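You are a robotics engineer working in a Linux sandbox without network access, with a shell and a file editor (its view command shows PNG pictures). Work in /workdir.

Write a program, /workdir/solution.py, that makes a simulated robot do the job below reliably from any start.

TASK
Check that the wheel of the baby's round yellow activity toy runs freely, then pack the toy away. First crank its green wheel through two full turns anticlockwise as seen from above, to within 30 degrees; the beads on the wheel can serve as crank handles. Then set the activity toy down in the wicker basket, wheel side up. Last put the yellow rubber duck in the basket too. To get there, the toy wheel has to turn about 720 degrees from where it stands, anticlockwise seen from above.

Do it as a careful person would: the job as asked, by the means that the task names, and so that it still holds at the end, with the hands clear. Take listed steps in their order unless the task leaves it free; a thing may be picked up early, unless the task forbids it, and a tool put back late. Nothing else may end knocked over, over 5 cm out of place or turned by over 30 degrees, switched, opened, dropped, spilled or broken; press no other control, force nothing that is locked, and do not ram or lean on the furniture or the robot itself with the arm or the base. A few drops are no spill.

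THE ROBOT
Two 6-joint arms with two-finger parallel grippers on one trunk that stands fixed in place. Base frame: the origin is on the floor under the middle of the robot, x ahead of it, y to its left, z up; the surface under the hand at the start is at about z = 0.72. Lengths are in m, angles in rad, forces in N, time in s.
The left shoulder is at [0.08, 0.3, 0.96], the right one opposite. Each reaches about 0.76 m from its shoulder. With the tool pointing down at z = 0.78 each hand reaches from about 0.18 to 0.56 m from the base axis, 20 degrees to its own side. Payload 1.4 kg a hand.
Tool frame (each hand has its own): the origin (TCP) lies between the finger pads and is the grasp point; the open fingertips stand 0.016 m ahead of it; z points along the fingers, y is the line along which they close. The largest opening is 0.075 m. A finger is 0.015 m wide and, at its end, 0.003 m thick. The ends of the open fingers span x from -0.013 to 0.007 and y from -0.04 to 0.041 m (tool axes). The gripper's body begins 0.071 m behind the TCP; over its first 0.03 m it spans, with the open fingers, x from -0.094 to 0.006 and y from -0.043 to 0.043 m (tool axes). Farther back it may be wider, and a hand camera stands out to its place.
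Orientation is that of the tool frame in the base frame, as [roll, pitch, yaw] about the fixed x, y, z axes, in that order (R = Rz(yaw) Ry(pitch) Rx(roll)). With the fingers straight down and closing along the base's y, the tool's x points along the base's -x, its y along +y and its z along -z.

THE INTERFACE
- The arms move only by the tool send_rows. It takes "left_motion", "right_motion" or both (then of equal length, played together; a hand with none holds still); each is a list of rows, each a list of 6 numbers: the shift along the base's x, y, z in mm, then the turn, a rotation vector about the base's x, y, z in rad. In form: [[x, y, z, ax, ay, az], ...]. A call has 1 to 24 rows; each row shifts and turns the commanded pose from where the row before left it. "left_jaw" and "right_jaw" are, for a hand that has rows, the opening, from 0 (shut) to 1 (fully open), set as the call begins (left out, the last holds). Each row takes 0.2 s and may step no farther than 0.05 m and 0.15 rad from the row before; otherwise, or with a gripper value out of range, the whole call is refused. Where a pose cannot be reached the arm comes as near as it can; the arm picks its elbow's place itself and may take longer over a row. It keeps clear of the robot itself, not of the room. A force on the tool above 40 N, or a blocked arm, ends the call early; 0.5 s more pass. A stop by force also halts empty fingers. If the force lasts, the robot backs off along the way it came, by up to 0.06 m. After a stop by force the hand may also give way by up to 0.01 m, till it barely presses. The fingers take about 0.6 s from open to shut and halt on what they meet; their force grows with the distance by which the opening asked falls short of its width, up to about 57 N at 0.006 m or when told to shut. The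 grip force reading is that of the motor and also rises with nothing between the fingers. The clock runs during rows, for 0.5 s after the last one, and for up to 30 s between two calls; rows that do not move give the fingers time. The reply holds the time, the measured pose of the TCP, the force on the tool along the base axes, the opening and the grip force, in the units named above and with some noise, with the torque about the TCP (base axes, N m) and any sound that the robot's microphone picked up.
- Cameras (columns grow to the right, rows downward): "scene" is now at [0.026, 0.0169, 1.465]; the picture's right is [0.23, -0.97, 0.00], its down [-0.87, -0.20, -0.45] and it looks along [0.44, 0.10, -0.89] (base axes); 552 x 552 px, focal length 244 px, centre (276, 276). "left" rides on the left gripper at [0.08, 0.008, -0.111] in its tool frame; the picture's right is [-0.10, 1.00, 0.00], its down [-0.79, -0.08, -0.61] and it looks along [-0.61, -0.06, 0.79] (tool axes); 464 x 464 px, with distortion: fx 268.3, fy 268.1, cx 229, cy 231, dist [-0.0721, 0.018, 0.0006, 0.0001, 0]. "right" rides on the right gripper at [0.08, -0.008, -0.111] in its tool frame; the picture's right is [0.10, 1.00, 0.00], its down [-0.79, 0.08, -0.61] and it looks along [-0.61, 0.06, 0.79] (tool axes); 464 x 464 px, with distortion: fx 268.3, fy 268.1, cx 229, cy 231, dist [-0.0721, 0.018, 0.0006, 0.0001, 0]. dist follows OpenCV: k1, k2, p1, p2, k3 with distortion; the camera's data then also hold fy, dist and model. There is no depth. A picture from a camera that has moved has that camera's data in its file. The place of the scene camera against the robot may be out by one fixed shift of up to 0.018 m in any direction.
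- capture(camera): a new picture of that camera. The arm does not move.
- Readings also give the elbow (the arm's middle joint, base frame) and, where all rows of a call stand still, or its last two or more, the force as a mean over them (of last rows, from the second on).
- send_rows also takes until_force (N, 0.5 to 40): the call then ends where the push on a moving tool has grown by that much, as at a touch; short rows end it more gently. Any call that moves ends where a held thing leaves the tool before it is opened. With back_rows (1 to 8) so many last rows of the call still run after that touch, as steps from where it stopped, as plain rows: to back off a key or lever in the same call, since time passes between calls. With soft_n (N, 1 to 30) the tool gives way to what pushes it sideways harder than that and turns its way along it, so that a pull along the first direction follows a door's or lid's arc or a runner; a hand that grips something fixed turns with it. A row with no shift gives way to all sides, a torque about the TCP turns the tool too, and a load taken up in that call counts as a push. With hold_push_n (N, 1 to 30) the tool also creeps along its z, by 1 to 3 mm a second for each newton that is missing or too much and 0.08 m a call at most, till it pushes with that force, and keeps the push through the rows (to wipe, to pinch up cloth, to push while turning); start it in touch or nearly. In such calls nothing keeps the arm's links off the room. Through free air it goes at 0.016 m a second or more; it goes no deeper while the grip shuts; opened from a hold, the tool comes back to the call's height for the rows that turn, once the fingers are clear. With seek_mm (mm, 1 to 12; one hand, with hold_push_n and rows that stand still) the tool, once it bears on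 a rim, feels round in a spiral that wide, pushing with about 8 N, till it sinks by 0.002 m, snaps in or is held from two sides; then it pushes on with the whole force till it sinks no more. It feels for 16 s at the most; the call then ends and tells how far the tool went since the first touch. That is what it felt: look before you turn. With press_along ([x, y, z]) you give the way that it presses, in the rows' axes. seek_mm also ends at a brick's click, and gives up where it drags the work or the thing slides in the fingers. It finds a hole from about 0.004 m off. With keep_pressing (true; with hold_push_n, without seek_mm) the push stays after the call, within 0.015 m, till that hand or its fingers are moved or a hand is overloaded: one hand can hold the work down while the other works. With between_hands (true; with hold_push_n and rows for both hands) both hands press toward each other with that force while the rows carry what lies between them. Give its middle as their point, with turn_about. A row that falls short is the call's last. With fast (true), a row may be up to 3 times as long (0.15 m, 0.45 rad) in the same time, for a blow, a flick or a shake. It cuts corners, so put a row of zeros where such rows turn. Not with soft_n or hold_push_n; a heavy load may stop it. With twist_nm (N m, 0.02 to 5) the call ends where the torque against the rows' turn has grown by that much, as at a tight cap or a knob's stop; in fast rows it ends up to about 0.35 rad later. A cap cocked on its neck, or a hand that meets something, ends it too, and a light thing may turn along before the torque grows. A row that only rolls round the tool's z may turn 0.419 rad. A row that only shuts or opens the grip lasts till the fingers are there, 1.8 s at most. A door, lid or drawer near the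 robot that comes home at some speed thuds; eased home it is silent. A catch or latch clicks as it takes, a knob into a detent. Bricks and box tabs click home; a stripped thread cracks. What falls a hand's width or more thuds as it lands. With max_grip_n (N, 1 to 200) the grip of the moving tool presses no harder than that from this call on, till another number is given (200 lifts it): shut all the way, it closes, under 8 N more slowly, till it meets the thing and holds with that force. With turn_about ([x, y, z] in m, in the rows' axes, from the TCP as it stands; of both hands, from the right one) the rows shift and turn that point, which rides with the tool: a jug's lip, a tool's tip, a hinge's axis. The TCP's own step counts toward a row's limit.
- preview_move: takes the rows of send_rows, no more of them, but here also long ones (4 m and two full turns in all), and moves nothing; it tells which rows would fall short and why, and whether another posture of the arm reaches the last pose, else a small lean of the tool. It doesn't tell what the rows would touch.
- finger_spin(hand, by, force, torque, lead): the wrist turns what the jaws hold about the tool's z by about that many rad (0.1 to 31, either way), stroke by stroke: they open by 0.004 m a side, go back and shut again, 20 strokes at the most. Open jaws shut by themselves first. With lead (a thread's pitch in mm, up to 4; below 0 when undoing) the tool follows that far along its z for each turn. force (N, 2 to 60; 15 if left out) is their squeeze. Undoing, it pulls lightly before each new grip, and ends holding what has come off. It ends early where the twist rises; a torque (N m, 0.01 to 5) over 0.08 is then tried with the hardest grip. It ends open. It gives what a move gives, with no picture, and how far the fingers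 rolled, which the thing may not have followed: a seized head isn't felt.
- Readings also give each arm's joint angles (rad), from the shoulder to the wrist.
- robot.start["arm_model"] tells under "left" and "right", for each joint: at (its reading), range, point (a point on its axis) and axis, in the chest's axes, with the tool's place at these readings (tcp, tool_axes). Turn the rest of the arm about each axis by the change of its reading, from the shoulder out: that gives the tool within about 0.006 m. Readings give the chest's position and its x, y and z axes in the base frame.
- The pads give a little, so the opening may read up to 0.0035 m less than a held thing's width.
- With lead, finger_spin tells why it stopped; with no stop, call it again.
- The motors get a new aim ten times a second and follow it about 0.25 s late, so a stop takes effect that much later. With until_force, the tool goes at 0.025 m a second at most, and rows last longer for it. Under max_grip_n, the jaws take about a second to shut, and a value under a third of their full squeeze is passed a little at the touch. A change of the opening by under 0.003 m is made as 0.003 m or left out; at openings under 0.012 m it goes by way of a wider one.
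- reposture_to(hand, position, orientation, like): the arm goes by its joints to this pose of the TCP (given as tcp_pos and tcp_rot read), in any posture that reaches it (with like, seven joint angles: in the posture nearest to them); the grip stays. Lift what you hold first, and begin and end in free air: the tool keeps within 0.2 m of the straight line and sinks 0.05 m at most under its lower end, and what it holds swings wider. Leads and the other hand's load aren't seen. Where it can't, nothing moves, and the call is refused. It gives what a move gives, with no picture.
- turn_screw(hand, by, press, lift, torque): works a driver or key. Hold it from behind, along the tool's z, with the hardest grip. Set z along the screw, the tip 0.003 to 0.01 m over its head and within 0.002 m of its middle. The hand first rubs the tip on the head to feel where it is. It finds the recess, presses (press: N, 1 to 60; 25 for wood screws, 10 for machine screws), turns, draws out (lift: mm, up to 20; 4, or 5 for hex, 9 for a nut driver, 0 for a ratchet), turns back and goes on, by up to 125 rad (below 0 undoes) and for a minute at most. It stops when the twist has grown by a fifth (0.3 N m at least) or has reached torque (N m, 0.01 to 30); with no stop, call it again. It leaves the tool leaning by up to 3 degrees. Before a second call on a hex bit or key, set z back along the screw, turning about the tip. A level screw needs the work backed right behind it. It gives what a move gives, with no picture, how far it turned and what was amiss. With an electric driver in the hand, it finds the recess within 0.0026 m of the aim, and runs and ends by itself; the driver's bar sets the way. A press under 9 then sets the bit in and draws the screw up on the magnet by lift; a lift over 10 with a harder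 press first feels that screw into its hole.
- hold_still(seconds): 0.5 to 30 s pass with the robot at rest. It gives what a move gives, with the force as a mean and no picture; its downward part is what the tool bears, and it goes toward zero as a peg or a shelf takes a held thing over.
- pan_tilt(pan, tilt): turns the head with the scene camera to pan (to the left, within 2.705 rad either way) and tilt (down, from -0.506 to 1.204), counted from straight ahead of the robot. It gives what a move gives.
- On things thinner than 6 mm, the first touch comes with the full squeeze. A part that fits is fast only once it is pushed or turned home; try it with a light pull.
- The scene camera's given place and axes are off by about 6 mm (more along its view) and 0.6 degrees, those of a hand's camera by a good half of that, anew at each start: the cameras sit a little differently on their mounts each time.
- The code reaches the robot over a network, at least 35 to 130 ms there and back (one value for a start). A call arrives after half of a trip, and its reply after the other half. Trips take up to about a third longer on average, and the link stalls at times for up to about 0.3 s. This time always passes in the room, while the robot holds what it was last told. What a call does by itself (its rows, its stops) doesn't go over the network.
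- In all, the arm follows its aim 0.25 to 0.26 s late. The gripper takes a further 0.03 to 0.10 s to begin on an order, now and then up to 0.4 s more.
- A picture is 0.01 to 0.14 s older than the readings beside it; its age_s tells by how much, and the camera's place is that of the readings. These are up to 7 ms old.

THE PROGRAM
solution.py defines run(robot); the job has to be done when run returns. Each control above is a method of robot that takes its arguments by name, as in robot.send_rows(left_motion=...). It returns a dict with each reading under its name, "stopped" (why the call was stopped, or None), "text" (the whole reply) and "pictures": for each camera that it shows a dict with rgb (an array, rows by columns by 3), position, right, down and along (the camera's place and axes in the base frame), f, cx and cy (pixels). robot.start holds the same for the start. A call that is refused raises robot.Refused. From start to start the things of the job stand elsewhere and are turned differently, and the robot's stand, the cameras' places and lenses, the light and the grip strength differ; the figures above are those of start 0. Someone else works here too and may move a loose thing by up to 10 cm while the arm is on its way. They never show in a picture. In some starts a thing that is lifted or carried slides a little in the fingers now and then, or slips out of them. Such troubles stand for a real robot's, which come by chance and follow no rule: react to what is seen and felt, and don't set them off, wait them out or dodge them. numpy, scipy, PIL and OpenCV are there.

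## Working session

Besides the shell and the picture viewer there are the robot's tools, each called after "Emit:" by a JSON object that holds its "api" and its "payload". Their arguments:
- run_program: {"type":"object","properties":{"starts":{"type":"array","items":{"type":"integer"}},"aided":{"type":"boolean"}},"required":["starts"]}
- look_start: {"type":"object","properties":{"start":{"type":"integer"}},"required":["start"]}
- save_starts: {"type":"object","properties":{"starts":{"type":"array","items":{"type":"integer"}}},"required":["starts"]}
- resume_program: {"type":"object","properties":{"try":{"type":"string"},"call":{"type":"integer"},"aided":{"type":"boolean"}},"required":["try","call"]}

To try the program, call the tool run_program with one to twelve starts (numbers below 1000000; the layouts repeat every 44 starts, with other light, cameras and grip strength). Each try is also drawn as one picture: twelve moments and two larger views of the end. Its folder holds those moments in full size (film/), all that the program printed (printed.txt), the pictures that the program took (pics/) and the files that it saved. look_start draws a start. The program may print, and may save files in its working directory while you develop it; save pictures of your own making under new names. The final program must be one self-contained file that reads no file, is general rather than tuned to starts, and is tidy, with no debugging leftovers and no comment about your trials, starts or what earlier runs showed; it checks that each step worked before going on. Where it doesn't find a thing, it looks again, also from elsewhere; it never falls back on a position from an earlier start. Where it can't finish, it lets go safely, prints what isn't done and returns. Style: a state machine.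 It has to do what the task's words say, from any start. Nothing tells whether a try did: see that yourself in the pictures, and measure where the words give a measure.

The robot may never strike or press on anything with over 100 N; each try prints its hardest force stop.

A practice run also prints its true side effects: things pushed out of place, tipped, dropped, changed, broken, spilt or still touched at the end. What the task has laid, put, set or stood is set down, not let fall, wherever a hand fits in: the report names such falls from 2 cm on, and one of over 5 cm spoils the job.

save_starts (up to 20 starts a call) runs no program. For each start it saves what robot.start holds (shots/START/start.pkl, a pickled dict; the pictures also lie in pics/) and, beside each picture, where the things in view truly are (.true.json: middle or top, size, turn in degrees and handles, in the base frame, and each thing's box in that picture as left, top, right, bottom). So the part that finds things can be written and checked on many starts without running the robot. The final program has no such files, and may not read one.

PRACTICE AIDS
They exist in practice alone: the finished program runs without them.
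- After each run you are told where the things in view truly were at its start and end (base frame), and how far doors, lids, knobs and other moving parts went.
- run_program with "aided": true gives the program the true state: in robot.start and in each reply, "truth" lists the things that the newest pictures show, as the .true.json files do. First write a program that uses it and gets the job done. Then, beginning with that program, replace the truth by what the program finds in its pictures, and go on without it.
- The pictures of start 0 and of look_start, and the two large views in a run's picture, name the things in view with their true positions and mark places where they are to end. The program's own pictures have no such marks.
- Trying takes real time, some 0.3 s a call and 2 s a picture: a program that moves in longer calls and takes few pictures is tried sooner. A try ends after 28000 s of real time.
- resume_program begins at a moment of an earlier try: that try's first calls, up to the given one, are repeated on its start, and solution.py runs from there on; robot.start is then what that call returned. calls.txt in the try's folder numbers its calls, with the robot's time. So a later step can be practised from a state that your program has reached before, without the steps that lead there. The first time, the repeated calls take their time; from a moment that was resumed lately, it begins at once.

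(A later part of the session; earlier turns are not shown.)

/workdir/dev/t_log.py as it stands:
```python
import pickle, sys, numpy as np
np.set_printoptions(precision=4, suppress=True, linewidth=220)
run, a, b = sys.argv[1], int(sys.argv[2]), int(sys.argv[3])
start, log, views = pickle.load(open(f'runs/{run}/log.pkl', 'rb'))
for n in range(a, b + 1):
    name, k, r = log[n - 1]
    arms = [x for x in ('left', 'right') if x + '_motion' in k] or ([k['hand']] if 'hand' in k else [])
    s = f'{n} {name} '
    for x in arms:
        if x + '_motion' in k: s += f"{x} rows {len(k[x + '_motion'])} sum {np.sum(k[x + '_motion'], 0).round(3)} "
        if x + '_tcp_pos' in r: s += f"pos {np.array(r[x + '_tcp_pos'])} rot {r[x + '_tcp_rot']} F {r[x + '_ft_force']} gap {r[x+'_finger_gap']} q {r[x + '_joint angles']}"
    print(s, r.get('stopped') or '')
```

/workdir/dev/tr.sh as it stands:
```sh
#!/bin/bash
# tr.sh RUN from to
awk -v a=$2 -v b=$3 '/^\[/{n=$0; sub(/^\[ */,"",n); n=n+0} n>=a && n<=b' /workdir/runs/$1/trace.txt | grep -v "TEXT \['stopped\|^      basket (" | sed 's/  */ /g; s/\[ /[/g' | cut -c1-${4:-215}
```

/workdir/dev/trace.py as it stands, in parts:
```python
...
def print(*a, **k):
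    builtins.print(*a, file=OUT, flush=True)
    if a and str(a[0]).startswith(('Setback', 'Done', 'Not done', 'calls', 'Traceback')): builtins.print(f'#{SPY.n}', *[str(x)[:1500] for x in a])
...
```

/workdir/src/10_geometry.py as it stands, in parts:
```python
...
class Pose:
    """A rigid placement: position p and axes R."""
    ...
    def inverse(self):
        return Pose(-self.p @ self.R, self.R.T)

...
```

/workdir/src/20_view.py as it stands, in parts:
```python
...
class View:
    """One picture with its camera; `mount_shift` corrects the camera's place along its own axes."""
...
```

View /workdir/view/dv.png

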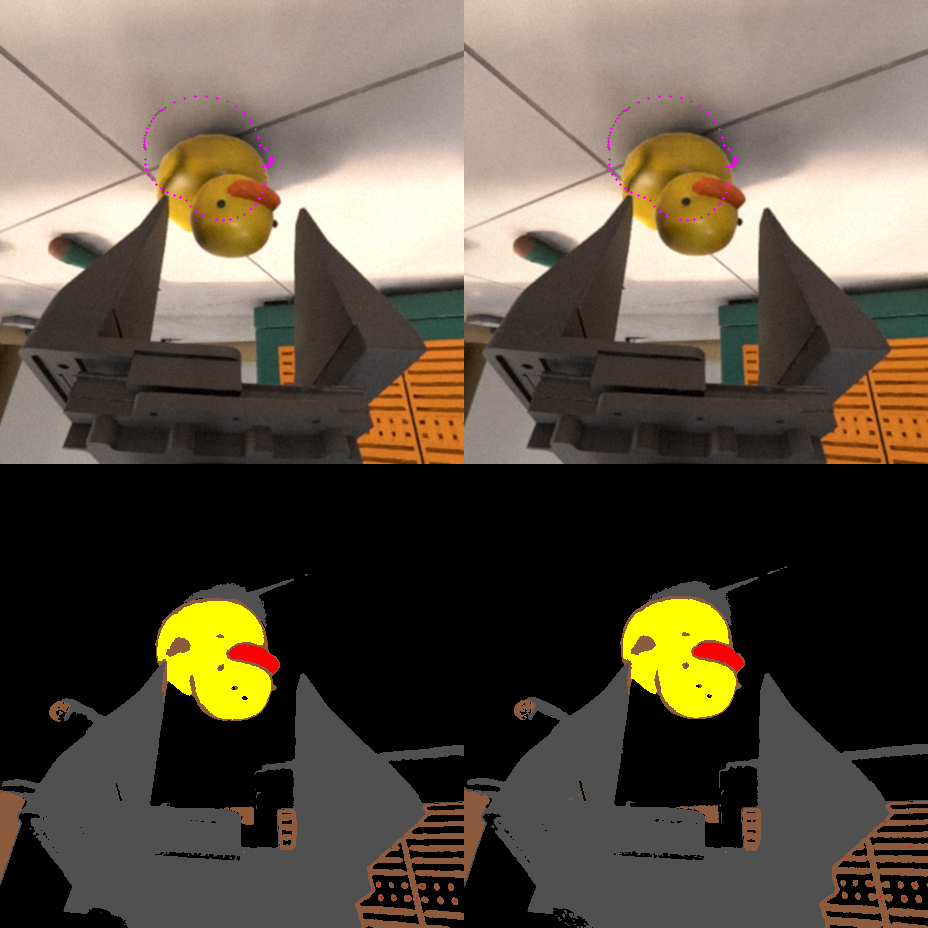

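```bash
cd /workdir; cat > dev/t_wobble.py <<'E'
import pickle, sys, glob, numpy as np
np.set_printoptions(precision=3, suppress=True, linewidth=220)
rows = []
for path in sorted(glob.glob('runs/01[0-9]_*/log.pkl')):
    try: start, log, views = pickle.load(open(path, 'rb'))
    except Exception as e: continue
    prev = start
    for n, (name, k, r) in enumerate(log, 1):
        if 'left_tcp_pos' not in r: continue
        for x in ('left', 'right'):
            if name == 'capture' and k['camera'] == x and prev is not None:
                d = np.linalg.norm(np.array(r[x + '_tcp_pos']) - prev[x + '_tcp_pos'])
                q = r[x + '_joint angles']
                rows.append((d * 1000, *q, r[x + '_tcp_pos'][2], path[5:-8], n))
        prev = r
A = np.array([r[:9] for r in rows], float)
print(len(A))
for lo in np.arange(0.3, 2.6, 0.1):
    m = (A[:, 4] >= lo) & (A[:, 4] < lo + 0.1)
    if m.any(): print(f'{lo:.1f} n {m.sum():4d} median {np.median(A[m, 0]):.2f} p90 {np.percentile(A[m, 0], 90):.2f} max {A[m, 0].max():.1f}')
for r in sorted(rows, key=lambda r: -r[0])[:30]: print(np.array(r[:9]), r[9:])
E
python3 dev/t_wobble.py
```

```text
0Traceback (most recent call last):
  File "/workdir/dev/t_wobble.py", line 19, in <module>
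    m = (A[:, 4] >= lo) & (A[:, 4] < lo + 0.1)
         ~^^^^^^
IndexError: too many indices for array: array is 1-dimensional, but 2 were indexed
```

```bash
cd /workdir; python3 - <<'E'
import pickle
start, log, views = pickle.load(open('runs/013_start47/log.pkl', 'rb'))
for n in (263, 271, 272):
    name, k, r = log[n-1]; print(name, k, list(r.keys()), {a: b for a, b in r['pictures']['right'].items() if a != 'rgb'})
E
```

```text
capture {'camera': 'right'} ['stopped', 'taken', 'truth', 'pictures'] {'position': array([ 0.5326, -0.2289,  0.8315]), 'right': array([ 0.4211,  0.9068, -0.0202]), 'down': array([ 0.4111, -0.171 ,  0.8955]), 'along': array([ 0.8085, -0.3853, -0.4447]), 'f': 268.3, 'cx': 229.0, 'cy': 231.0, 'fy': 268.1, 'dist': array([-0.0721,  0.018 ,  0.0006,  0.0001,  0.    ]), 'model': 'radial', 'age_s': 0.019}
capture {'camera': 'right'} ['stopped', 'taken', 'truth', 'pictures'] {'position': array([ 0.5511, -0.2239,  0.8578]), 'right': array([0.4225, 0.9061, 0.019 ]), 'down': array([ 0.3369, -0.1764,  0.9249]), 'along': array([ 0.8415, -0.3843, -0.3798]), 'f': 268.3, 'cx': 229.0, 'cy': 231.0, 'fy': 268.1, 'dist': array([-0.0721,  0.018 ,  0.0006,  0.0001,  0.    ]), 'model': 'radial', 'age_s': 0.038}
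capture {'camera': 'right'} ['stopped', 'taken', 'truth', 'pictures'] {'position': array([ 0.5473, -0.2241,  0.8519]), 'right': array([0.4232, 0.906 , 0.0026]), 'down': array([ 0.3636, -0.1724,  0.9155]), 'along': array([ 0.8299, -0.3865, -0.4024]), 'f': 268.3, 'cx': 229.0, 'cy': 231.0, 'fy': 268.1, 'dist': array([-0.0721,  0.018 ,  0.0006,  0.0001,  0.    ]), 'model': 'radial', 'age_s': 0.031}
```

```bash
cd /workdir; cat > dev/t_wobble.py <<'E'
import pickle, sys, glob, numpy as np
sys.path.insert(0, 'dev')
exec(''.join(open(f).read() for f in sorted(glob.glob('src/*.py'))))
np.set_printoptions(precision=3, suppress=True, linewidth=220)
rows = []
for path in sorted(glob.glob(f'runs/{sys.argv[1] if len(sys.argv) > 1 else "01[0-9]"}_*/log.pkl')):
    try: start, log, views = pickle.load(open(path, 'rb'))
    except Exception as e: continue
    def read(r, x): return Pose(r[x + '_tcp_pos'], Rotation.from_euler('xyz', r[x + '_tcp_rot']).as_matrix())
    tic = {x: View(start['pictures'][x]).given.inverse() * read(start, x) for x in ('left', 'right')}
    prev = start
    for n, (name, k, r) in enumerate(log, 1):
        if name == 'capture' and k['camera'] != 'scene':
            x = k['camera']
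            d = np.linalg.norm((View(r['pictures'][x]).given * tic[x]).p - read(prev, x).p)
            rows.append((d * 1000, *prev[x + '_joint angles'], prev[x + '_tcp_pos'][2], path[5:-8], n))
        if 'left_tcp_pos' in r: prev = r
A = np.array([r[:9] for r in rows], float)
print(len(A))
for lo in np.arange(0.3, 2.9, 0.1):
    m = (A[:, 4] >= lo) & (A[:, 4] < lo + 0.1)
    if m.any(): print(f'{lo:.1f} n {m.sum():4d} median {np.median(A[m, 0]):.2f} p90 {np.percentile(A[m, 0], 90):.2f} max {A[m, 0].max():.1f}')
for r in sorted(rows, key=lambda r: -r[0])[:30]: print(np.array(r[:9]), r[9:])
E
python3 dev/t_wobble.py
```

```text
2172
0.4 n    2 median 9.40 p90 13.58 max 14.6
0.5 n    4 median 0.90 p90 1.11 max 1.1
0.6 n   39 median 0.56 p90 1.15 max 1.8
0.7 n  122 median 0.63 p90 1.22 max 1.9
0.8 n  306 median 0.60 p90 1.23 max 2.2
0.9 n  351 median 0.64 p90 1.30 max 2.3
1.0 n  264 median 0.61 p90 1.18 max 1.8
1.1 n   87 median 0.64 p90 1.09 max 1.3
1.2 n   52 median 0.56 p90 1.04 max 1.5
1.3 n   81 median 0.55 p90 1.06 max 1.6
1.4 n  103 median 0.45 p90 1.05 max 1.6
1.5 n  144 median 0.54 p90 1.20 max 1.7
1.6 n  153 median 0.62 p90 1.02 max 1.4
1.7 n  127 median 0.60 p90 1.04 max 1.5
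1.8 n   78 median 0.71 p90 1.05 max 1.6
1.9 n   77 median 0.70 p90 0.99 max 1.4
2.0 n   34 median 0.64 p90 0.95 max 1.2
2.1 n   35 median 0.57 p90 0.77 max 1.1
2.2 n   23 median 0.61 p90 0.92 max 1.2
2.3 n   26 median 0.58 p90 0.91 max 1.2
2.4 n   30 median 0.58 p90 1.04 max 1.6
2.5 n   34 median 0.64 p90 1.08 max 1.1
[14.622  0.065  1.319  0.     0.445  0.895  1.798  0.548  0.806] ('013_start47', 272)
[4.168 0.065 1.319 0.    0.445 0.895 1.798 0.548 0.806] ('013_start47', 271)
[2.342 0.436 1.086 0.    0.981 1.1   1.703 1.658 0.775] ('011_start15', 104)
[ 2.225  0.981  1.066  0.     0.894  1.168  1.534 -1.813  0.809] ('011_start13', 336)
[ 2.067  0.923  1.073  0.     0.976  1.08   1.599 -1.869  0.788] ('012_start47', 461)
[2.027 0.644 1.138 0.    0.881 1.117 1.557 1.689 0.779] ('012_start44', 363)
[1.942 0.18  1.03  0.    0.983 1.037 1.552 0.007 0.802] ('010_start4', 399)
[ 1.933  0.848  1.096  0.     0.799  1.293  1.609 -1.944  0.82 ] ('011_start11', 318)
[ 1.855  0.983  1.112  0.     0.927  1.127  1.567 -1.463  0.78 ] ('012_start50', 270)
[ 1.841  0.979  1.086  0.     0.901  1.18   1.569 -1.466  0.799] ('012_start50', 262)
[1.839 0.51  1.176 0.    0.731 0.925 1.817 0.833 0.796] ('011_start0', 169)
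[ 1.838 -0.014  1.258  0.     0.7    0.691  1.293 -0.463  0.774] ('012_start52', 222)
[ 1.837  1.133  1.084  0.     0.944  1.096  1.272 -1.667  0.784] ('013_start62', 154)
[ 1.836  0.85   1.129  0.     0.894  1.152  1.611 -1.941  0.781] ('011_start11', 315)
[ 1.832  0.843  1.073  0.     0.735  1.351  1.611 -1.939  0.848] ('011_start11', 302)
[ 1.8    0.867  0.991  0.     1.049  1.15   1.548 -1.396  0.806] ('010_start4', 483)
[ 1.727  0.827  0.974  0.     0.915  1.337  1.562 -1.794  0.849] ('013_start51', 286)
[ 1.706  0.923  1.063  0.     0.915  1.189  1.602 -1.871  0.808] ('012_start47', 468)
[ 1.703  0.506  1.038  0.     0.836  1.321  1.581 -1.745  0.838] ('012_start48', 238)
[ 1.682  0.716  0.679  0.     1.517  0.925  1.553 -1.702  0.83 ] ('012_start51', 115)
[ 1.678  0.979  1.096  0.     0.827  1.264  1.564 -1.468  0.812] ('012_start50', 273)
[ 1.666  0.356  1.11   0.     0.956  1.131  1.58  -1.913  0.773] ('010_start4', 304)
[ 1.653  0.846  0.984  0.     0.918  1.182  1.546 -1.592  0.842] ('013_start60', 239)
[ 1.653  0.637  1.049  0.     0.84   1.222  1.4   -1.438  0.827] ('010_start5', 95)
[1.646 0.798 1.084 0.    0.892 1.03  1.676 0.614 0.798] ('012_start47', 287)
[ 1.646  0.771  1.08   0.     0.993  1.068  1.567 -1.845  0.778] ('012_start44', 505)
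[ 1.644  0.84   0.984  0.     0.84   1.326  1.618 -1.784  0.865] ('011_start11', 297)
[ 1.633  0.867  1.012  0.     0.876  1.295  1.58  -1.749  0.841] ('013_start63', 280)
[ 1.627  0.284 -0.037  0.     2.485  0.684  1.592 -1.635  0.834] ('012_start53', 31)
[ 1.625 -0.122  0.763  0.     1.333  1.009  1.295 -1.689  0.834] ('011_start15', 448)
```

```bash
cd /workdir; cat > dev/t_wobble2.py <<'E'
import pickle, sys, glob, numpy as np
np.set_printoptions(precision=3, suppress=True, linewidth=220)
rows = []
for path in sorted(glob.glob(f'runs/{sys.argv[1] if len(sys.argv) > 1 else "01[0-9]"}_*/log.pkl')):
    try: start, log, views = pickle.load(open(path, 'rb'))
    except Exception as e: continue
    prev = start; last = ''
    for n, (name, k, r) in enumerate(log, 1):
        for x in ('left', 'right'):
            if name == 'send_rows' and x + '_motion' in k and len(k[x + '_motion']) == 1 and x + '_jaw' not in k and r[x + '_finger_gap'] > 0.064 and prev[x + '_finger_gap'] > 0.064:
                step = np.array(k[x + '_motion'][0][:3])
                d = 1000 * (np.array(r[x + '_tcp_pos']) - prev[x + '_tcp_pos'])
                over = np.linalg.norm(d - step * np.clip(d @ step / (step @ step + 1e-9), 0, 1))
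                if np.linalg.norm(step) < 8: rows.append((over, *prev[x + '_joint angles'], prev[x + '_tcp_pos'][2], path[5:-8], n))
        if 'left_tcp_pos' in r: prev = r
A = np.array([r[:9] for r in rows], float)
print(len(A))
for lo in np.arange(0.3, 2.9, 0.05):
    m = (A[:, 4] >= lo) & (A[:, 4] < lo + 0.05)
    if m.any() and lo < 1.3: print(f'{lo:.2f} n {m.sum():4d} median {np.median(A[m, 0]):.2f} p90 {np.percentile(A[m, 0], 90):.2f} max {A[m, 0].max():.1f}')
for r in sorted(rows, key=lambda r: -r[0])[:40]: print(np.array(r[:9]), r[9:])
E
python3 dev/t_wobble2.py
```

```text
3157
0.40 n    2 median 0.91 p90 0.94 max 1.0
0.45 n    2 median 14.11 p90 23.34 max 25.6
0.55 n    1 median 0.48 p90 0.48 max 0.5
0.60 n   21 median 1.87 p90 5.71 max 14.9
0.65 n   27 median 0.84 p90 4.93 max 10.0
0.70 n   71 median 1.40 p90 4.14 max 15.0
0.75 n   86 median 1.19 p90 3.48 max 17.4
0.80 n  206 median 1.14 p90 3.98 max 13.5
0.85 n  300 median 1.22 p90 3.27 max 23.2
0.90 n  339 median 1.24 p90 3.46 max 7.8
0.95 n  337 median 1.12 p90 3.00 max 7.3
1.00 n  332 median 1.15 p90 3.04 max 17.2
1.05 n  226 median 1.03 p90 2.31 max 6.6
1.10 n   76 median 1.12 p90 2.83 max 4.1
1.15 n  147 median 1.10 p90 2.85 max 6.6
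1.20 n   21 median 1.07 p90 2.79 max 3.6
1.25 n   24 median 0.82 p90 2.45 max 3.9
1.30 n   30 median 0.60 p90 1.89 max 2.5
[25.649  0.065  1.34   0.     0.482  0.888  1.798  0.548  0.783] ('013_start47', 270)
[23.214 -0.009  1.157  0.     0.878  0.489  1.477 -0.159  0.789] ('011_start11', 263)
[17.371  0.51   1.194  0.     0.775  0.867  1.824  0.833  0.777] ('012_start44', 193)
[17.178 -0.037  1.082  0.     1.042  0.501  1.901  0.583  0.78 ] ('012_start47', 386)
[15.    -0.012  1.244  0.     0.721  0.686  1.293 -0.468  0.776] ('012_start52', 219)
[14.922  0.059  1.279  0.     0.613  0.822  1.796  0.541  0.78 ] ('013_start47', 262)
[13.484  0.087  1.159  0.     0.812  0.894  1.52  -0.262  0.783] ('010_start6', 216)
[13.152  0.12   1.145  0.     0.857  0.679  1.567 -0.056  0.786] ('011_start10', 224)
[12.093  0.129  1.161  0.     0.824  0.7    1.573 -0.051  0.786] ('012_start54', 235)
[11.432  0.054  1.133  0.     0.892  0.803  1.557  0.063  0.777] ('012_start51', 256)
[10.869 -0.01   1.246  0.     0.723  0.688  1.299 -0.464  0.774] ('012_start52', 215)
[10.24   0.49   1.199  0.     0.756  0.934  1.864  0.988  0.778] ('012_start44', 125)
[10.048 -0.01   1.251  0.     0.696  0.702  1.293 -0.461  0.779] ('012_start52', 213)
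[ 9.857 -0.131  1.173  0.     0.813  0.714  1.724  0.36   0.783] ('010_start3', 233)
[ 9.625 -0.003  1.192  0.     0.833  0.496  1.48  -0.152  0.784] ('012_start55', 199)
[7.981 0.194 1.066 0.    0.763 1.309 1.702 1.583 0.839] ('012_start45', 19)
[ 7.911 -0.009  1.169  0.     0.852  0.499  1.477 -0.159  0.79 ] ('011_start11', 258)
[ 7.832  0.799  1.15   0.     0.836  0.824  1.513 -0.058  0.783] ('012_start52', 157)
[ 7.801  0.981  1.112  0.     0.918  1.133  1.569 -1.463  0.782] ('012_start50', 264)
[7.587 0.056 1.26  0.    0.661 0.798 1.798 0.539 0.777] ('013_start47', 257)
[7.261 0.771 1.073 0.    0.993 1.016 1.649 0.593 0.779] ('010_start2', 304)
[7.199 0.143 1.171 0.    0.864 0.773 1.916 0.787 0.768] ('012_start46', 331)
[ 7.058  0.763  1.147  0.     0.834  0.984  1.555 -0.11   0.782] ('013_start59', 328)
[ 6.883  0.044  1.122  0.     0.925  0.812  1.473 -0.11   0.773] ('011_start0', 390)
[6.801 0.798 1.127 0.    0.881 0.991 1.676 0.62  0.779] ('012_start47', 290)
[6.705 0.572 1.108 0.    0.935 1.087 1.669 1.62  0.776] ('010_start5', 117)
[6.629 0.695 0.988 0.    1.164 1.038 1.695 1.744 0.777] ('013_start61', 62)
[6.623 0.445 1.049 0.    1.066 1.047 1.705 1.669 0.771] ('013_start59', 48)
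[6.576 0.44  1.066 0.    1.011 1.08  1.707 1.658 0.776] ('013_start59', 70)
[6.557 0.609 1.049 0.    1.054 1.005 1.56  1.133 0.778] ('011_start15', 328)
[6.535 0.445 1.056 0.    0.927 1.166 1.7   1.669 0.802] ('011_start15', 94)
[6.504 0.681 1.094 0.    0.93  1.066 1.529 1.902 0.79 ] ('010_start8', 243)
[6.464 0.22  1.112 0.    0.918 0.808 1.546 0.058 0.78 ] ('012_start45', 232)
[ 6.428  0.876  1.059  0.     0.976  1.047  1.546 -1.566  0.792] ('013_start60', 250)
[6.414 0.443 1.122 0.    0.918 0.84  1.848 0.942 0.775] ('012_start44', 33)
[ 6.375  0.757  1.145  0.     0.848  0.977  1.553 -0.119  0.779] ('013_start59', 344)
[6.339 0.319 1.246 0.    0.675 1.068 1.941 0.976 0.773] ('010_start4', 65)
[6.326 0.585 1.075 0.    1.009 1.065 1.662 1.808 0.774] ('012_start49', 120)
[ 6.32   0.07   1.138  0.     1.014  0.271  1.452 -0.038  0.777] ('012_start44', 416)
[6.237 0.192 1.168 0.    0.834 0.792 1.67  0.356 0.775] ('010_start2', 230)
```

```bash
cd /workdir; python3 dev/t_log.py 011_start11 252 268 | cut -c1-230; echo; python3 dev/t_log.py 012_start47 378 392| cut -c1-230; echo;  python3 dev/t_log.py 012_start44 186 198| cut -c1-230; echo;  python3 dev/t_log.py 012_start52 208 226| cut -c1-230
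```

```text
252 capture  
253 send_rows right rows 4 sum [ 20.414   0.619 -40.52    0.002   0.016   0.005] pos [ 0.6631 -0.2995  0.8118] rot [-3.121, 0.635, -2.955] F [-10.8, 0.2, 0.1] gap 0.0678 q [-0.014, 1.065, 0.0, 0.97, 0.476, 1.473, -0.162] 
254 send_rows right rows 1 sum [ 0.697  0.021 -4.731 -0.002  0.008 -0.   ] pos [ 0.6628 -0.2997  0.8065] rot [-3.119, 0.627, -2.956] F [-9.6, 0.7, 0.3] gap 0.0678 q [-0.014, 1.079, 0.0, 0.963, 0.478, 1.478, -0.161] 
255 capture  
256 send_rows right rows 2 sum [  9.84    3.422 -16.731   0.002   0.001   0.002] pos [ 0.674  -0.2979  0.7898] rot [-3.121, 0.627, -2.957] F [-11.2, -0.1, 0.1] gap 0.0678 q [-0.01, 1.168, 0.0, 0.855, 0.497, 1.477, -0.159] 
257 send_rows right rows 1 sum [-1.359  1.627 -0.033  0.     0.     0.001] pos [ 0.6743 -0.2969  0.7902] rot [-3.121, 0.628, -2.955] F [-0.7, -0.9, 0.3] gap 0.0678 q [-0.009, 1.169, 0.0, 0.852, 0.499, 1.477, -0.159] 
258 send_rows right rows 1 sum [-1.657  0.629 -0.431 -0.     0.001 -0.001] pos [ 0.6693 -0.2964  0.7826] rot [-3.124, 0.609, -2.957] F [3.8, -0.5, -0.5] gap 0.0678 q [-0.009, 1.171, 0.0, 0.869, 0.497, 1.477, -0.159] 
259 send_rows right rows 1 sum [ 3.294  0.134  7.136  0.001 -0.018 -0.   ] pos [ 0.6696 -0.2962  0.7833] rot [-3.124, 0.612, -2.957] F [0.4, -0.7, -1.5] gap 0.0678 q [-0.009, 1.169, 0.0, 0.871, 0.496, 1.477, -0.159] 
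260 send_rows right rows 1 sum [ 3.002 -0.066  6.441  0.001 -0.015 -0.   ] pos [ 0.6722 -0.2962  0.786 ] rot [-3.121, 0.627, -2.953] F [10.4, 0.0, -2.2] gap 0.0678 q [-0.007, 1.164, 0.0, 0.878, 0.48, 1.478, -0.159] 
261 send_rows right rows 1 sum [ 0.441 -0.068  3.768  0.     0.    -0.003] pos [ 0.6715 -0.2961  0.7893] rot [-3.122, 0.625, -2.955] F [-5.1, -0.6, -1.6] gap 0.0678 q [-0.009, 1.157, 0.0, 0.878, 0.489, 1.477, -0.159] 
262 capture  
263 send_rows right rows 1 sum [ 4.379  2.213 -3.154 -0.    -0.002 -0.001] pos [ 0.6843 -0.2945  0.8086] rot [-3.11, 0.67, -2.946] F [-9.5, -0.2, 0.9] gap 0.0678 q [-0.005, 1.155, 0.0, 0.826, 0.497, 1.478, -0.157] 
264 capture  
265 send_rows right rows 3 sum [ -7.952   0.734 -22.727   0.001   0.044  -0.003] pos [ 0.6748 -0.2925  0.7815] rot [-3.129, 0.614, -2.962] F [-2.2, 0.7, 0.8] gap 0.0678 q [-0.002, 1.203, 0.0, 0.815, 0.515, 1.48, -0.148] 
266 send_rows right rows 1 sum [ 1.406 -1.252  4.266 -0.003 -0.014  0.002] pos [ 0.6751 -0.2928  0.7817] rot [-3.129, 0.616, -2.962] F [11.2, 0.5, -0.2] gap 0.0678 q [-0.003, 1.203, 0.0, 0.815, 0.515, 1.478, -0.148] 
267 send_rows right rows 1 sum [ 1.111 -0.954  4.069 -0.004 -0.012  0.002] pos [ 0.6744 -0.2929  0.7788] rot [-3.125, 0.616, -2.957] F [11.4, -0.6, -2.3] gap 0.0678 q [-0.002, 1.199, 0.0, 0.831, 0.499, 1.48, -0.152] 
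268 send_rows right rows 1 sum [ 1.811 -0.853  6.972 -0.001 -0.011 -0.001] pos [ 0.674  -0.2942  0.7796] rot [-3.125, 0.616, -2.958] F [-1.6, 0.2, -1.4] gap 0.0678 q [-0.003, 1.197, 0.0, 0.834, 0.501, 1.482, -0.152] 

378 send_rows right rows 2 sum [  8.381  -6.873 -15.441   0.001  -0.004  -0.001] pos [ 0.6428 -0.3531  0.7865] rot [3.091, 0.613, 2.416] F [-8.4, 1.2, 0.3] gap 0.0678 q [-0.037, 1.087, 0.0, 1.007, 0.52, 1.902, 0.583] 
379 send_rows right rows 1 sum [-1.805  0.611 -1.045  0.001  0.003 -0.001] pos [ 0.6437 -0.3524  0.7868] rot [3.087, 0.616, 2.414] F [-6.4, 0.3, 1.2] gap 0.0678 q [-0.037, 1.089, 0.0, 1.005, 0.517, 1.904, 0.583] 
380 send_rows right rows 1 sum [-2.697 -0.088 -1.336  0.001  0.007 -0.001] pos [ 0.6412 -0.3524  0.7828] rot [3.091, 0.607, 2.417] F [-10.8, -0.3, 0.6] gap 0.0678 q [-0.037, 1.089, 0.0, 1.018, 0.511, 1.899, 0.583] 
381 send_rows right rows 1 sum [-0.219 -0.088  2.647 -0.003 -0.002 -0.001] pos [ 0.6412 -0.3525  0.7832] rot [3.091, 0.607, 2.419] F [-0.7, -0.1, 0.2] gap 0.0678 q [-0.037, 1.089, 0.0, 1.018, 0.513, 1.899, 0.581] 
382 send_rows right rows 1 sum [-0.219  0.012  2.244 -0.003 -0.002 -0.003] pos [ 0.6403 -0.3525  0.7832] rot [3.096, 0.604, 2.421] F [-4.7, 0.9, 0.3] gap 0.0678 q [-0.037, 1.089, 0.0, 1.018, 0.517, 1.899, 0.581] 
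383 send_rows right rows 1 sum [ 0.673  0.012  2.237 -0.002 -0.007 -0.003] pos [ 0.6404 -0.352   0.783 ] rot [3.093, 0.604, 2.415] F [-4.7, 0.5, 0.4] gap 0.0678 q [-0.037, 1.089, 0.0, 1.018, 0.517, 1.901, 0.586] 
384 send_rows right rows 1 sum [ 0.573 -0.487  2.447 -0.003 -0.005  0.002] pos [ 0.6379 -0.352   0.7802] rot [3.096, 0.604, 2.421] F [8.1, 0.8, -1.7] gap 0.0678 q [-0.037, 1.082, 0.0, 1.042, 0.501, 1.901, 0.583] 
385 capture  
386 send_rows right rows 1 sum [ 5.98  -1.598  2.2   -0.002 -0.007 -0.003] pos [ 0.6493 -0.3536  0.7987] rot [3.07, 0.63, 2.404] F [-7.9, 0.1, 0.4] gap 0.0678 q [-0.038, 1.079, 0.0, 0.984, 0.527, 1.901, 0.583] 
387 capture  
388 send_rows right rows 2 sum [ -6.383  -2.073 -17.711  -0.      0.027  -0.001] pos [ 0.6413 -0.3562  0.7798] rot [3.097, 0.607, 2.419] F [-9.1, 1.1, 0.9] gap 0.0678 q [-0.044, 1.098, 0.0, 1.014, 0.508, 1.901, 0.576] 
389 send_rows right rows 1 sum [ 1.561  0.52   1.129  0.001 -0.005 -0.   ] pos [ 0.6422 -0.356   0.7803] rot [3.093, 0.609, 2.414] F [-10.4, 0.9, 2.1] gap 0.0678 q [-0.044, 1.101, 0.0, 1.005, 0.511, 1.901, 0.579] 
390 send_rows right rows 1 sum [ 0.666  0.32   0.64  -0.    -0.001  0.003] pos [ 0.6427 -0.3562  0.7805] rot [3.092, 0.611, 2.416] F [-9.3, 0.1, 1.8] gap 0.0678 q [-0.044, 1.101, 0.0, 1.005, 0.508, 1.901, 0.578] 
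391 capture  
392 send_rows right rows 1 sum [0. 0. 0. 0. 0. 0.] pos [ 0.6433 -0.3565  0.7813] rot [3.094, 0.614, 2.415] F [-12.5, -0.2, 1.5] gap 0.0423 q [-0.044, 1.101, 0.0, 1.005, 0.508, 1.904, 0.578] 

186 send_rows right rows 2 sum [  7.214  -2.995 -16.696  -0.004   0.001  -0.001] pos [ 0.5548 -0.0324  0.777 ] rot [3.074, 0.389, 2.765] F [-12.7, -7.7, 1.5] gap 0.071 q [0.513, 1.216, 0.0, 0.728, 0.892, 1.826, 0.838] 
187 send_rows right rows 1 sum [-1.677 -2.289  0.286 -0.002  0.002  0.001] pos [ 0.5534 -0.0335  0.7723] rot [3.075, 0.388, 2.766] F [8.5, 6.2, 1.1] gap 0.071 q [0.513, 1.213, 0.0, 0.754, 0.871, 1.824, 0.836] 
188 send_rows right rows 1 sum [-0.276 -1.192  4.983 -0.001  0.001  0.   ] pos [ 0.5516 -0.0372  0.7746] rot [3.095, 0.382, 2.774] F [5.8, 4.3, -1.3] gap 0.071 q [0.511, 1.211, 0.0, 0.745, 0.897, 1.829, 0.833] 
189 send_rows right rows 1 sum [ 1.531  2.491  2.657  0.014 -0.012  0.001] pos [ 0.5516 -0.0369  0.7737] rot [3.089, 0.384, 2.772] F [7.8, 4.1, -1.5] gap 0.071 q [0.511, 1.206, 0.0, 0.759, 0.885, 1.829, 0.833] 
190 send_rows right rows 1 sum [ 1.529  2.197  3.562  0.009 -0.008  0.   ] pos [ 0.5529 -0.0359  0.7765] rot [3.075, 0.388, 2.768] F [-4.1, -2.2, -1.3] gap 0.071 q [0.51, 1.194, 0.0, 0.777, 0.867, 1.824, 0.833] 
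191 send_rows right rows 1 sum [ 0.228  1.208  0.77  -0.001  0.    -0.002] pos [ 0.5529 -0.0357  0.7771] rot [3.076, 0.389, 2.766] F [-3.0, -0.7, -1.8] gap 0.071 q [0.51, 1.194, 0.0, 0.775, 0.867, 1.824, 0.833] 
192 capture  
193 send_rows right rows 1 sum [ 2.674  0.718 -4.123  0.002 -0.     0.001] pos [ 0.5626 -0.0304  0.7905] rot [3.044, 0.414, 2.754] F [-9.0, -4.6, 0.8] gap 0.071 q [0.51, 1.192, 0.0, 0.73, 0.876, 1.824, 0.833] 
194 capture  
195 send_rows right rows 2 sum [ -6.8    -4.558 -18.44   -0.018   0.035  -0.002] pos [ 0.5558 -0.0348  0.7724] rot [3.077, 0.387, 2.768] F [2.2, 2.8, 0.5] gap 0.071 q [0.51, 1.223, 0.0, 0.733, 0.881, 1.824, 0.833] 
196 capture  
197 send_rows right rows 1 sum [0. 0. 0. 0. 0. 0.] pos [ 0.5561 -0.0347  0.7714] rot [3.077, 0.384, 2.77] F [5.1, 2.1, 2.1] gap 0.0559 q [0.508, 1.23, 0.0, 0.723, 0.887, 1.82, 0.829] 
198 send_rows right rows 17 sum [ 5.334 -2.636  3.095  0.026 -0.119  1.572] pos [ 0.5563 -0.0329  0.7734] rot [3.098, 0.497, -1.946] F [-8.9, -2.0, 1.2] gap 0.0559 q [0.435, 1.194, 0.0, 0.805, 0.799, 1.201, -0.707] 

208 send_rows right rows 4 sum [ 21.262   9.699 -38.573   0.002   0.004   0.01 ] pos [ 0.6497 -0.2909  0.8012] rot [-3.135, 0.571, -2.613] F [-16.6, 1.6, 0.8] gap 0.0678 q [-0.03, 1.138, 0.0, 0.838, 0.665, 1.286, -0.485] 
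209 send_rows right rows 1 sum [-0.739  2.4   -6.673  0.001  0.014 -0.001] pos [ 0.6501 -0.2893  0.7938] rot [3.136, 0.557, -2.618] F [2.4, -0.8, 0.8] gap 0.0678 q [-0.028, 1.171, 0.0, 0.798, 0.688, 1.286, -0.482] 
210 capture  
211 send_rows right rows 2 sum [  8.165   8.375 -15.248  -0.001  -0.003  -0.003] pos [ 0.6587 -0.2792  0.7785] rot [3.136, 0.564, -2.623] F [-16.7, -0.8, 2.0] gap 0.0678 q [-0.01, 1.239, 0.0, 0.726, 0.679, 1.293, -0.459] 
212 send_rows right rows 1 sum [-0.436 -1.724  0.054 -0.004  0.003  0.002] pos [ 0.6593 -0.2795  0.7791] rot [3.135, 0.56, -2.623] F [-16.9, 1.2, 2.1] gap 0.0678 q [-0.01, 1.251, 0.0, 0.696, 0.702, 1.293, -0.461] 
213 send_rows right rows 1 sum [-1.036 -1.425 -0.546 -0.003 -0.001  0.002] pos [ 0.6546 -0.2807  0.7692] rot [3.133, 0.546, -2.628] F [4.5, 0.1, -2.0] gap 0.0678 q [-0.01, 1.248, 0.0, 0.737, 0.675, 1.299, -0.461] 
214 send_rows right rows 1 sum [ 3.664 -0.226  9.354  0.003 -0.014  0.006] pos [ 0.6562 -0.2803  0.7742] rot [3.136, 0.55, -2.622] F [-8.9, -0.2, -1.8] gap 0.0678 q [-0.01, 1.246, 0.0, 0.723, 0.688, 1.299, -0.464] 
215 send_rows right rows 1 sum [ 2.064 -0.626  4.353  0.003 -0.009  0.001] pos [ 0.6628 -0.2817  0.7884] rot [-3.134, 0.57, -2.613] F [4.1, 0.3, 0.2] gap 0.0678 q [-0.014, 1.246, 0.0, 0.674, 0.716, 1.293, -0.468] 
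216 send_rows right rows 1 sum [-4.536  0.776 -9.848  0.003  0.014 -0.001] pos [ 0.6567 -0.2809  0.7739] rot [3.136, 0.555, -2.617] F [14.8, -0.6, -1.6] gap 0.0678 q [-0.012, 1.244, 0.0, 0.73, 0.681, 1.293, -0.469] 
217 send_rows right rows 1 sum [ 1.564 -0.025  4.653  0.    -0.005 -0.004] pos [ 0.6577 -0.281   0.776 ] rot [3.138, 0.557, -2.618] F [14.2, -0.4, -1.7] gap 0.0678 q [-0.012, 1.244, 0.0, 0.721, 0.686, 1.293, -0.468] 
218 capture  
219 send_rows right rows 1 sum [ 4.23  -0.023 -0.809  0.001 -0.002 -0.002] pos [ 0.6664 -0.2805  0.7895] rot [-3.127, 0.581, -2.606] F [-14.6, -0.6, 0.7] gap 0.0678 q [-0.01, 1.251, 0.0, 0.661, 0.709, 1.293, -0.468] 
220 capture  
221 send_rows right rows 2 sum [ -6.775  -0.325 -15.639   0.002   0.026  -0.004] pos [ 0.6597 -0.2815  0.7744] rot [3.136, 0.56, -2.623] F [8.7, -0.9, 1.4] gap 0.0678 q [-0.014, 1.258, 0.0, 0.7, 0.691, 1.293, -0.463] 
222 capture  
223 send_rows right rows 1 sum [0. 0. 0. 0. 0. 0.] pos [ 0.6591 -0.2801  0.7719] rot [3.128, 0.56, -2.628] F [-7.7, 0.2, 1.2] gap 0.0454 q [-0.014, 1.264, 0.0, 0.698, 0.688, 1.288, -0.459] 
224 send_rows right rows 6 sum [ 0.  0. 45.  0.  0.  0.] pos [ 0.6521 -0.2805  0.7982] rot [3.103, 0.524, -2.641] F [-2.7, 0.0, -2.1] gap 0.0454 q [-0.014, 1.262, 0.0, 0.586, 0.845, 1.288, -0.459] 
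225 capture  
226 preview_move right rows 20 sum [-223.155  240.141   -1.592    0.049    0.043    0.002]  
```

```bash
cd /workdir; cat dev/t_slip.py | head -40; grep -H "Setback" runs/01[0-3]_*/printed.txt | cut -c1-160; ls runs/013_start58; cat runs/013_start58/printed.txt
```

```text
import glob,re,sys
for f in sorted(glob.glob('/workdir/runs/*/trace.txt')):
    if f.split('/')[3] < (sys.argv[1] if len(sys.argv)>1 else '0'): continue
    L=open(f).read().split('\n'); plan=None
    for i,l in enumerate(L):
        if 'plan ' in l: plan=l.strip()
        if l.endswith('] lift'):
            j=i+1; out='ok'; seen=[]
            while j<len(L) and not re.search(r'\] (release|recover)',L[j]):
                if 'Setback' in L[j]: out='SLIP '+re.sub(r'\(.*','',L[j])[9:]+' in '+[x for x in L[i:j] if x.startswith('[')][-1].split()[-1]+(' thud' if 'thud' in L[j-1] else '')
                m=re.search(r'in tool (\[.*?\])',L[j])
                if m: seen.append(m.group(1))
                j+=1
            m=re.search(r'in tool (\[.*?\]) miss (\[.*?\])',L[i-1])
            print(f.split('/')[3][:12].ljust(12),re.sub(r'cost \S+ |stroke \S+ |activity |rubber |plan ','',plan).ljust(40),m and m.group(1),m and m.group(2),seen[-1:],out)
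runs/010_start2/printed.txt:#199 Setback: the right arm stopped in row 7 (right hand): the held thing left the tool; the commanded pose is now the measured one
runs/010_start4/printed.txt:#41 Setback: the right arm stopped in row 7 (right hand): the held thing left the tool; the commanded pose is now the measured one
runs/010_start4/printed.txt:#279 Setback: the right arm stopped in row 6 (right hand): the held thing left the tool; the commanded pose is now the measured one
runs/010_start5/printed.txt:#322 Setback: the rubber duck is not in view
runs/010_start6/printed.txt:#139 Setback: the right arm stopped in row 4 (right hand): the held thing left the tool; the commanded pose is now the measured one
runs/010_start8/printed.txt:#291 Setback: the rubber duck is not in view
runs/011_start13/printed.txt:#240 Setback: the right arm stopped in row 5 (right hand): the held thing left the tool; the commanded pose is now the measured one
runs/011_start15/printed.txt:#276 Setback: the left arm stopped in row 9 (left hand): the held thing left the tool; the commanded pose is now the measured one
runs/011_start15/printed.txt:#306 Setback: the left arm stopped in row 6 (left hand): the held thing left the tool; the commanded pose is now the measured one
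runs/012_start44/printed.txt:#70 Setback: the wheel did not follow the hand
runs/012_start44/printed.txt:#102 Setback: the wheel did not follow the hand
runs/012_start44/printed.txt:#474 Setback: the left arm stopped in row 6 (left hand): the held thing left the tool; the commanded pose is now the measured one
runs/012_start45/printed.txt:#408 Setback: the basket's place is unclear
runs/012_start46/printed.txt:#63 Setback: the wheel did not follow the hand
runs/012_start46/printed.txt:#199 Setback: the left arm stopped in row 5 (left hand): the held thing left the tool; the commanded pose is now the measured one
runs/012_start46/printed.txt:#225 Setback: the left arm stopped in row 6 (left hand): the held thing left the tool; the commanded pose is now the measured one
runs/012_start47/printed.txt:#37 Setback: the wheel did not follow the hand
runs/012_start47/printed.txt:#93 Setback: the wheel did not follow the hand
runs/012_start47/printed.txt:#167 Setback: the wheel did not follow the hand
runs/012_start47/printed.txt:#303 Setback: the left arm stopped in row 6 (left hand): the held thing left the tool; the commanded pose is now the measured one
runs/012_start47/printed.txt:#304 Setback: the left arm stopped in row 1 (left hand): the held thing left the tool; the commanded pose is now the measured one
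runs/012_start47/printed.txt:#396 Setback: the right arm stopped in row 5 (right hand): the held thing left the tool; the commanded pose is now the measured one
runs/012_start48/printed.txt:#46 Setback: the right arm stopped in row 11 (right hand): the held thing left the tool; the commanded pose is now the measured one
runs/012_start48/printed.txt:#262 Setback: the right arm stopped in row 7 (right hand): the held thing left the tool; the commanded pose is now the measured one
runs/012_start48/printed.txt:#382 Setback: the rubber duck is not in view
runs/012_start51/printed.txt:#200 Setback: the left arm did not get where it was sent
runs/012_start51/printed.txt:#203 Setback: the left arm did not get where it was sent
runs/012_start51/printed.txt:#209 Setback: the left arm did not get where it was sent
runs/012_start51/printed.txt:#212 Setback: the left arm did not get where it was sent
runs/012_start51/printed.txt:#218 Setback: the left arm did not get where it was sent
runs/012_start51/printed.txt:#221 Setback: the left arm did not get where it was sent
runs/012_start51/printed.txt:#227 Setback: the left arm did not get where it was sent
runs/012_start51/printed.txt:#230 Setback: the left arm did not get where it was sent
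runs/012_start51/printed.txt:#236 Setback: the left arm did not get where it was sent
runs/012_start51/printed.txt:#239 Setback: the left arm did not get where it was sent
runs/012_start51/printed.txt:#310 Setback: the left arm stopped in row 5 (left hand): the held thing left the tool; the commanded pose is now the measured one
runs/012_start53/printed.txt:#143 Setback: the rubber duck is not in view
runs/012_start53/printed.txt:#152 Setback: the rubber duck is not in view
runs/012_start53/printed.txt:#161 Setback: the rubber duck is not in view
runs/012_start53/printed.txt:#170 Setback: the rubber duck is not in view
runs/012_start53/printed.txt:#179 Setback: the rubber duck is not in view
runs/012_start53/printed.txt:#188 Setback: the rubber duck is not in view
runs/012_start53/printed.txt:#197 Setback: the rubber duck is not in view
runs/012_start53/printed.txt:#206 Setback: the rubber duck is not in view
runs/012_start53/printed.txt:#215 Setback: the rubber duck is not in view
runs/012_start53/printed.txt:#224 Setback: the rubber duck is not in view
runs/012_start53/printed.txt:#233 Setback: the rubber duck is not in view
runs/012_start53/printed.txt:#242 Setback: the rubber duck is not in view
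runs/012_start53/printed.txt:#251 Setback: the rubber duck is not in view
runs/012_start53/printed.txt:#260 Setback: the rubber duck is not in view
runs/012_start53/printed.txt:#269 Setback: the rubber duck is not in view
runs/012_start54/printed.txt:#164 Setback: the right arm stopped in row 5 (right hand): the held thing left the tool; the commanded pose is now the measured one
runs/012_start54/printed.txt:#204 Setback: the left arm stopped in row 2 (left hand): the held thing left the tool; the commanded pose is now the measured one
runs/013_start47/printed.txt:#272 Setback: the rubber duck is not in view
runs/013_start58/printed.txt:#193 Setback: the rubber duck slipped out of the right hand
runs/013_start61/printed.txt:#283 Setback: the rubber duck slipped out of the right hand
runs/013_start62/printed.txt:#422 Setback: the rubber duck slipped out of the left hand
calls.txt
film
film.png
log.pkl
pics
printed.txt
solution.py
trace.txt
#193 Setback: the rubber duck slipped out of the right hand
#207 Done: the wheel turned 713 degrees; the toy and the duck are in the basket.
#207 calls 207 time 254.8 cpu 12
```

```bash
cd /workdir; python3 dev/t_slip.py 010 | grep SLIP | cut -c1-200; python3 dev/t_slip.py 010 | awk '{print $3}' | sort | uniq -c; dev/tr.sh 012_start45 380 440 | cut -c1-220
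```

```text
010_start2   right duck yaw -25 tilt 24 stop True     [-4.  -0.8  2.9] [ 0.3  0.7 -0.1] ['[-4.1 -0.5  2.5]'] SLIP the right arm stopped in row 7  in carry_to_table
010_start4   right toy yaw -12 tilt 24 stop True      [ 1.5  0.1 14.4] [-0.  -0.1 -0.1] ['[ 1.9 -0.2 13.9]'] SLIP the right arm stopped in row 7  in carry_to_table
010_start4   right toy yaw -5 tilt 16 stop True       [ 0.9 -1.  13.6] [ 0.5  1.1 -0.5] [] SLIP the right arm stopped in row 6  in lift
010_start6   right toy yaw -51 tilt 0 stop True       [-2.  -0.5 12.4] [ 0.2  0.5 -0.4] ['[-2.4  0.  11.8]'] SLIP the right arm stopped in row 4  in carry_to_table
011_start13  right duck yaw 7 tilt 32 stop False      [-3.5 -1.4  3.1] [0.1 1.4 0.4] ['[-9.9  0.2  1. ]'] SLIP the right arm stopped in row 5  in carry_to_basket
011_start15  left toy yaw 89 tilt 0 stop False        [-2.2  0.7 13.7] [ 0.3 -0.6  0.9] ['[-2.2  0.  13.7]'] SLIP the left arm stopped in row 9  in carry_to_basket thud
011_start15  left toy yaw 79 tilt 0 stop False        [-2.1  0.7 13.6] [ 0.4 -0.6  0.8] [] SLIP the left arm stopped in row 6  in lift
012_start44  left duck yaw 51 tilt 8 stop False       [-4.2 -1.8  1. ] [-0.2  1.8 -2. ] [] SLIP the left arm stopped in row 6  in lift
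012_start45  left duck yaw -1 tilt 8 stop False       [-3.5  0.8  4.2] [-0.4 -0.8  1.3] ['[-12.5  -4.   19.8]'] SLIP the basket's place is unclear in carry_to_basket
012_start46  left toy yaw 95 tilt 0 stop False        [-1.4 -0.3 12. ] [ 0.3  0.6 -0.2] ['[-1.7 -0.1 11.9]'] SLIP the left arm stopped in row 5  in carry_to_basket
012_start46  left toy yaw 85 tilt 0 stop False        [-1.6  0.  11.7] [ 0.3  0.2 -0.5] [] SLIP the left arm stopped in row 6  in lift
012_start47  left toy yaw 36 tilt 8 stop False        [-1.4  0.8 12.9] [-0.6 -0.7 -0.3] [] SLIP the left arm stopped in row 6  in lift
012_start47  right duck yaw -34 tilt 32 stop True     [-3.1  1.5  2.3] [-0.1 -1.9 -0.1] ['[-3.4  0.2  3.1]'] SLIP the right arm stopped in row 5  in carry_to_table
012_start48  right toy yaw -12 tilt 24 stop True      [ 2.6 -1.7 13.8] [1.  1.6 0.4] ['[ 2.6  0.1 13.7]'] SLIP the right arm stopped in row 11  in carry_to_table
012_start48  right toy yaw 106 tilt 0 stop True       [-2.6  0.2 12.1] [ 0.5 -0.3 -0. ] ['[-2.6  0.1 12.1]'] SLIP the right arm stopped in row 7  in carry_to_table
012_start51  left duck yaw -103 tilt 0 stop False     [-4.9 -0.4  4.2] [0.9 0.1 1.2] ['[-5.1  0.3  4.4]'] SLIP the left arm stopped in row 5  in carry_to_basket
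012_start54  right toy yaw -74 tilt 0 stop True       [-1.5  0.3 12.2] [ 0.  -0.6 -0. ] ['[-0.8 -0.  12.1]'] SLIP the right arm stopped in row 5  in carry_to_table
012_start54  left toy yaw 9 tilt 16 stop False        [ 0.7 -0.7 12.9] [ 0.9  0.1 -0.6] ['[ 0.  -0.1 12.9]'] SLIP the left arm stopped in row 2  in carry_to_basket
013_start58  right duck yaw -106 tilt 0 stop False    [-3.8 -2.6  4.4] [ 0.7 -2.4  1.4] [] SLIP the rubber duck slipped out of the right hand in carry_to_basket thud
013_start61  right duck yaw 43 tilt 0 stop True       [-3.2  0.7  3.2] [1.  0.3 0.2] [] SLIP the rubber duck slipped out of the right hand in lift
013_start62  left duck yaw 5 tilt 8 stop False        [-2.6  0.2  2.4] [ 0.7 -1.3 -0.5] [] SLIP the rubber duck slipped out of the left hand in lift
     75 duck
     61 toy
[384 423.6] lift
 #386 duck q 0.78 at [0.396 -0.08 0.779] yaw 143 lean 2.8 in tool [-3.6 0.2 2.8] gap 0.0422 ([0.396, -0.079, 0.783], 144.0, 2, '')
[386 425.5] carry_to_basket
 #390 duck q 0.70 at [0.501 0.269 0.899] yaw 101 lean 14.8 in tool [-16.3 -1.1 10.9] gap 0.0422 ([0.5, 0.275, 0.916], 94.0, 0, '')
 basket by head (array([0.437, 0.2 , 0.724]), 65.2, 0.63)
 #394 duck q 0.66 at [0.465 0.295 0.91 ] yaw -178 lean 4.2 in tool [-12.6 -1.8 10.4] gap 0.0422 ([0.455, 0.296, 0.924], 174.0, 14, '')
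 basket by head (array([0.438, 0.2 , 0.722]), 65.1, 0.6)
 #398 duck q 0.65 at [0.499 0.27 0.922] yaw -107 lean 10.3 in tool [-2.2 -0.3 3.3] gap 0.0422 ([0.498, 0.272, 0.93], -106.0, 10, '')
 basket by head (array([0.437, 0.2 , 0.724]), 65.2, 0.59)
 #403 duck q 0.74 at [0.505 0.27 0.903] yaw 110 lean 5.5 in tool [-7.9 -2.9 10.3] gap 0.0422 ([0.504, 0.273, 0.916], 104.0, 1, '')
 basket by head (array([0.437, 0.2 , 0.724]), 65.2, 0.61)
 #407 duck q 0.65 at [0.502 0.271 0.897] yaw 92 lean 8.1 in tool [-12.5 -4. 19.8] gap 0.0422 ([0.504, 0.278, 0.921], 84.0, 2, '')
 basket by head (array([0.437, 0.2 , 0.724]), 65.2, 0.62)
Setback: the basket's place is unclear
[408 456.2] recover
 #409 duck q 0.65 at [0.501 0.27 0.895] yaw 92 lean 10.5 in tool [-14. -5.5 21.9] gap 0.0422 ([0.504, 0.278, 0.921], 84.0, 2, '')
 lowered: miss [0.6 -0.7 -14.3] trail [1.1 -0.2 14.7] z [24.2 19.1 17.1 13.8 9.7 6. 1.3 -3.1 -6.8 -10.2 -13.9 -14.1 -14.3] Fz [1.2, 0.2, 0.8, 1.3, 1.4, 1.7, 2.1, 1.0, 0.8, 1.6, 2.4, 2.7, 4.0]
[428 479.3] survey
 basket by head (array([0.436, 0.2 , 0.725]), 65.3, 0.68)
[432 487.3] decide
 plan left rubber duck cost 4.1 yaw 0 tilt 8 stroke 0 stop False
[432 487.3] approach
 #438 duck q 0.85 at [0.396 -0.092 0.75 ] yaw 140 lean 0.0 in tool [2.1 2.8 60.8] miss [-3.7 -0.1 58. ] gap 0.0682 ([0.394, -0.091, 0.758], 141.0, 0, '')
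[438 500.0] decide
 plan left rubber duck cost 2.6 yaw -10 tilt 8 stroke 0 stop False
[438 500.0] approach
 #443 duck q 0.86 at [0.395 -0.092 0.752] yaw 141 lean 0.0 in tool [-7.1 -0.1 57.1] miss [-5. 8.5 53.3] gap 0.0682 ([0.394, -0.091, 0.758], 141.0, 0, '')
```

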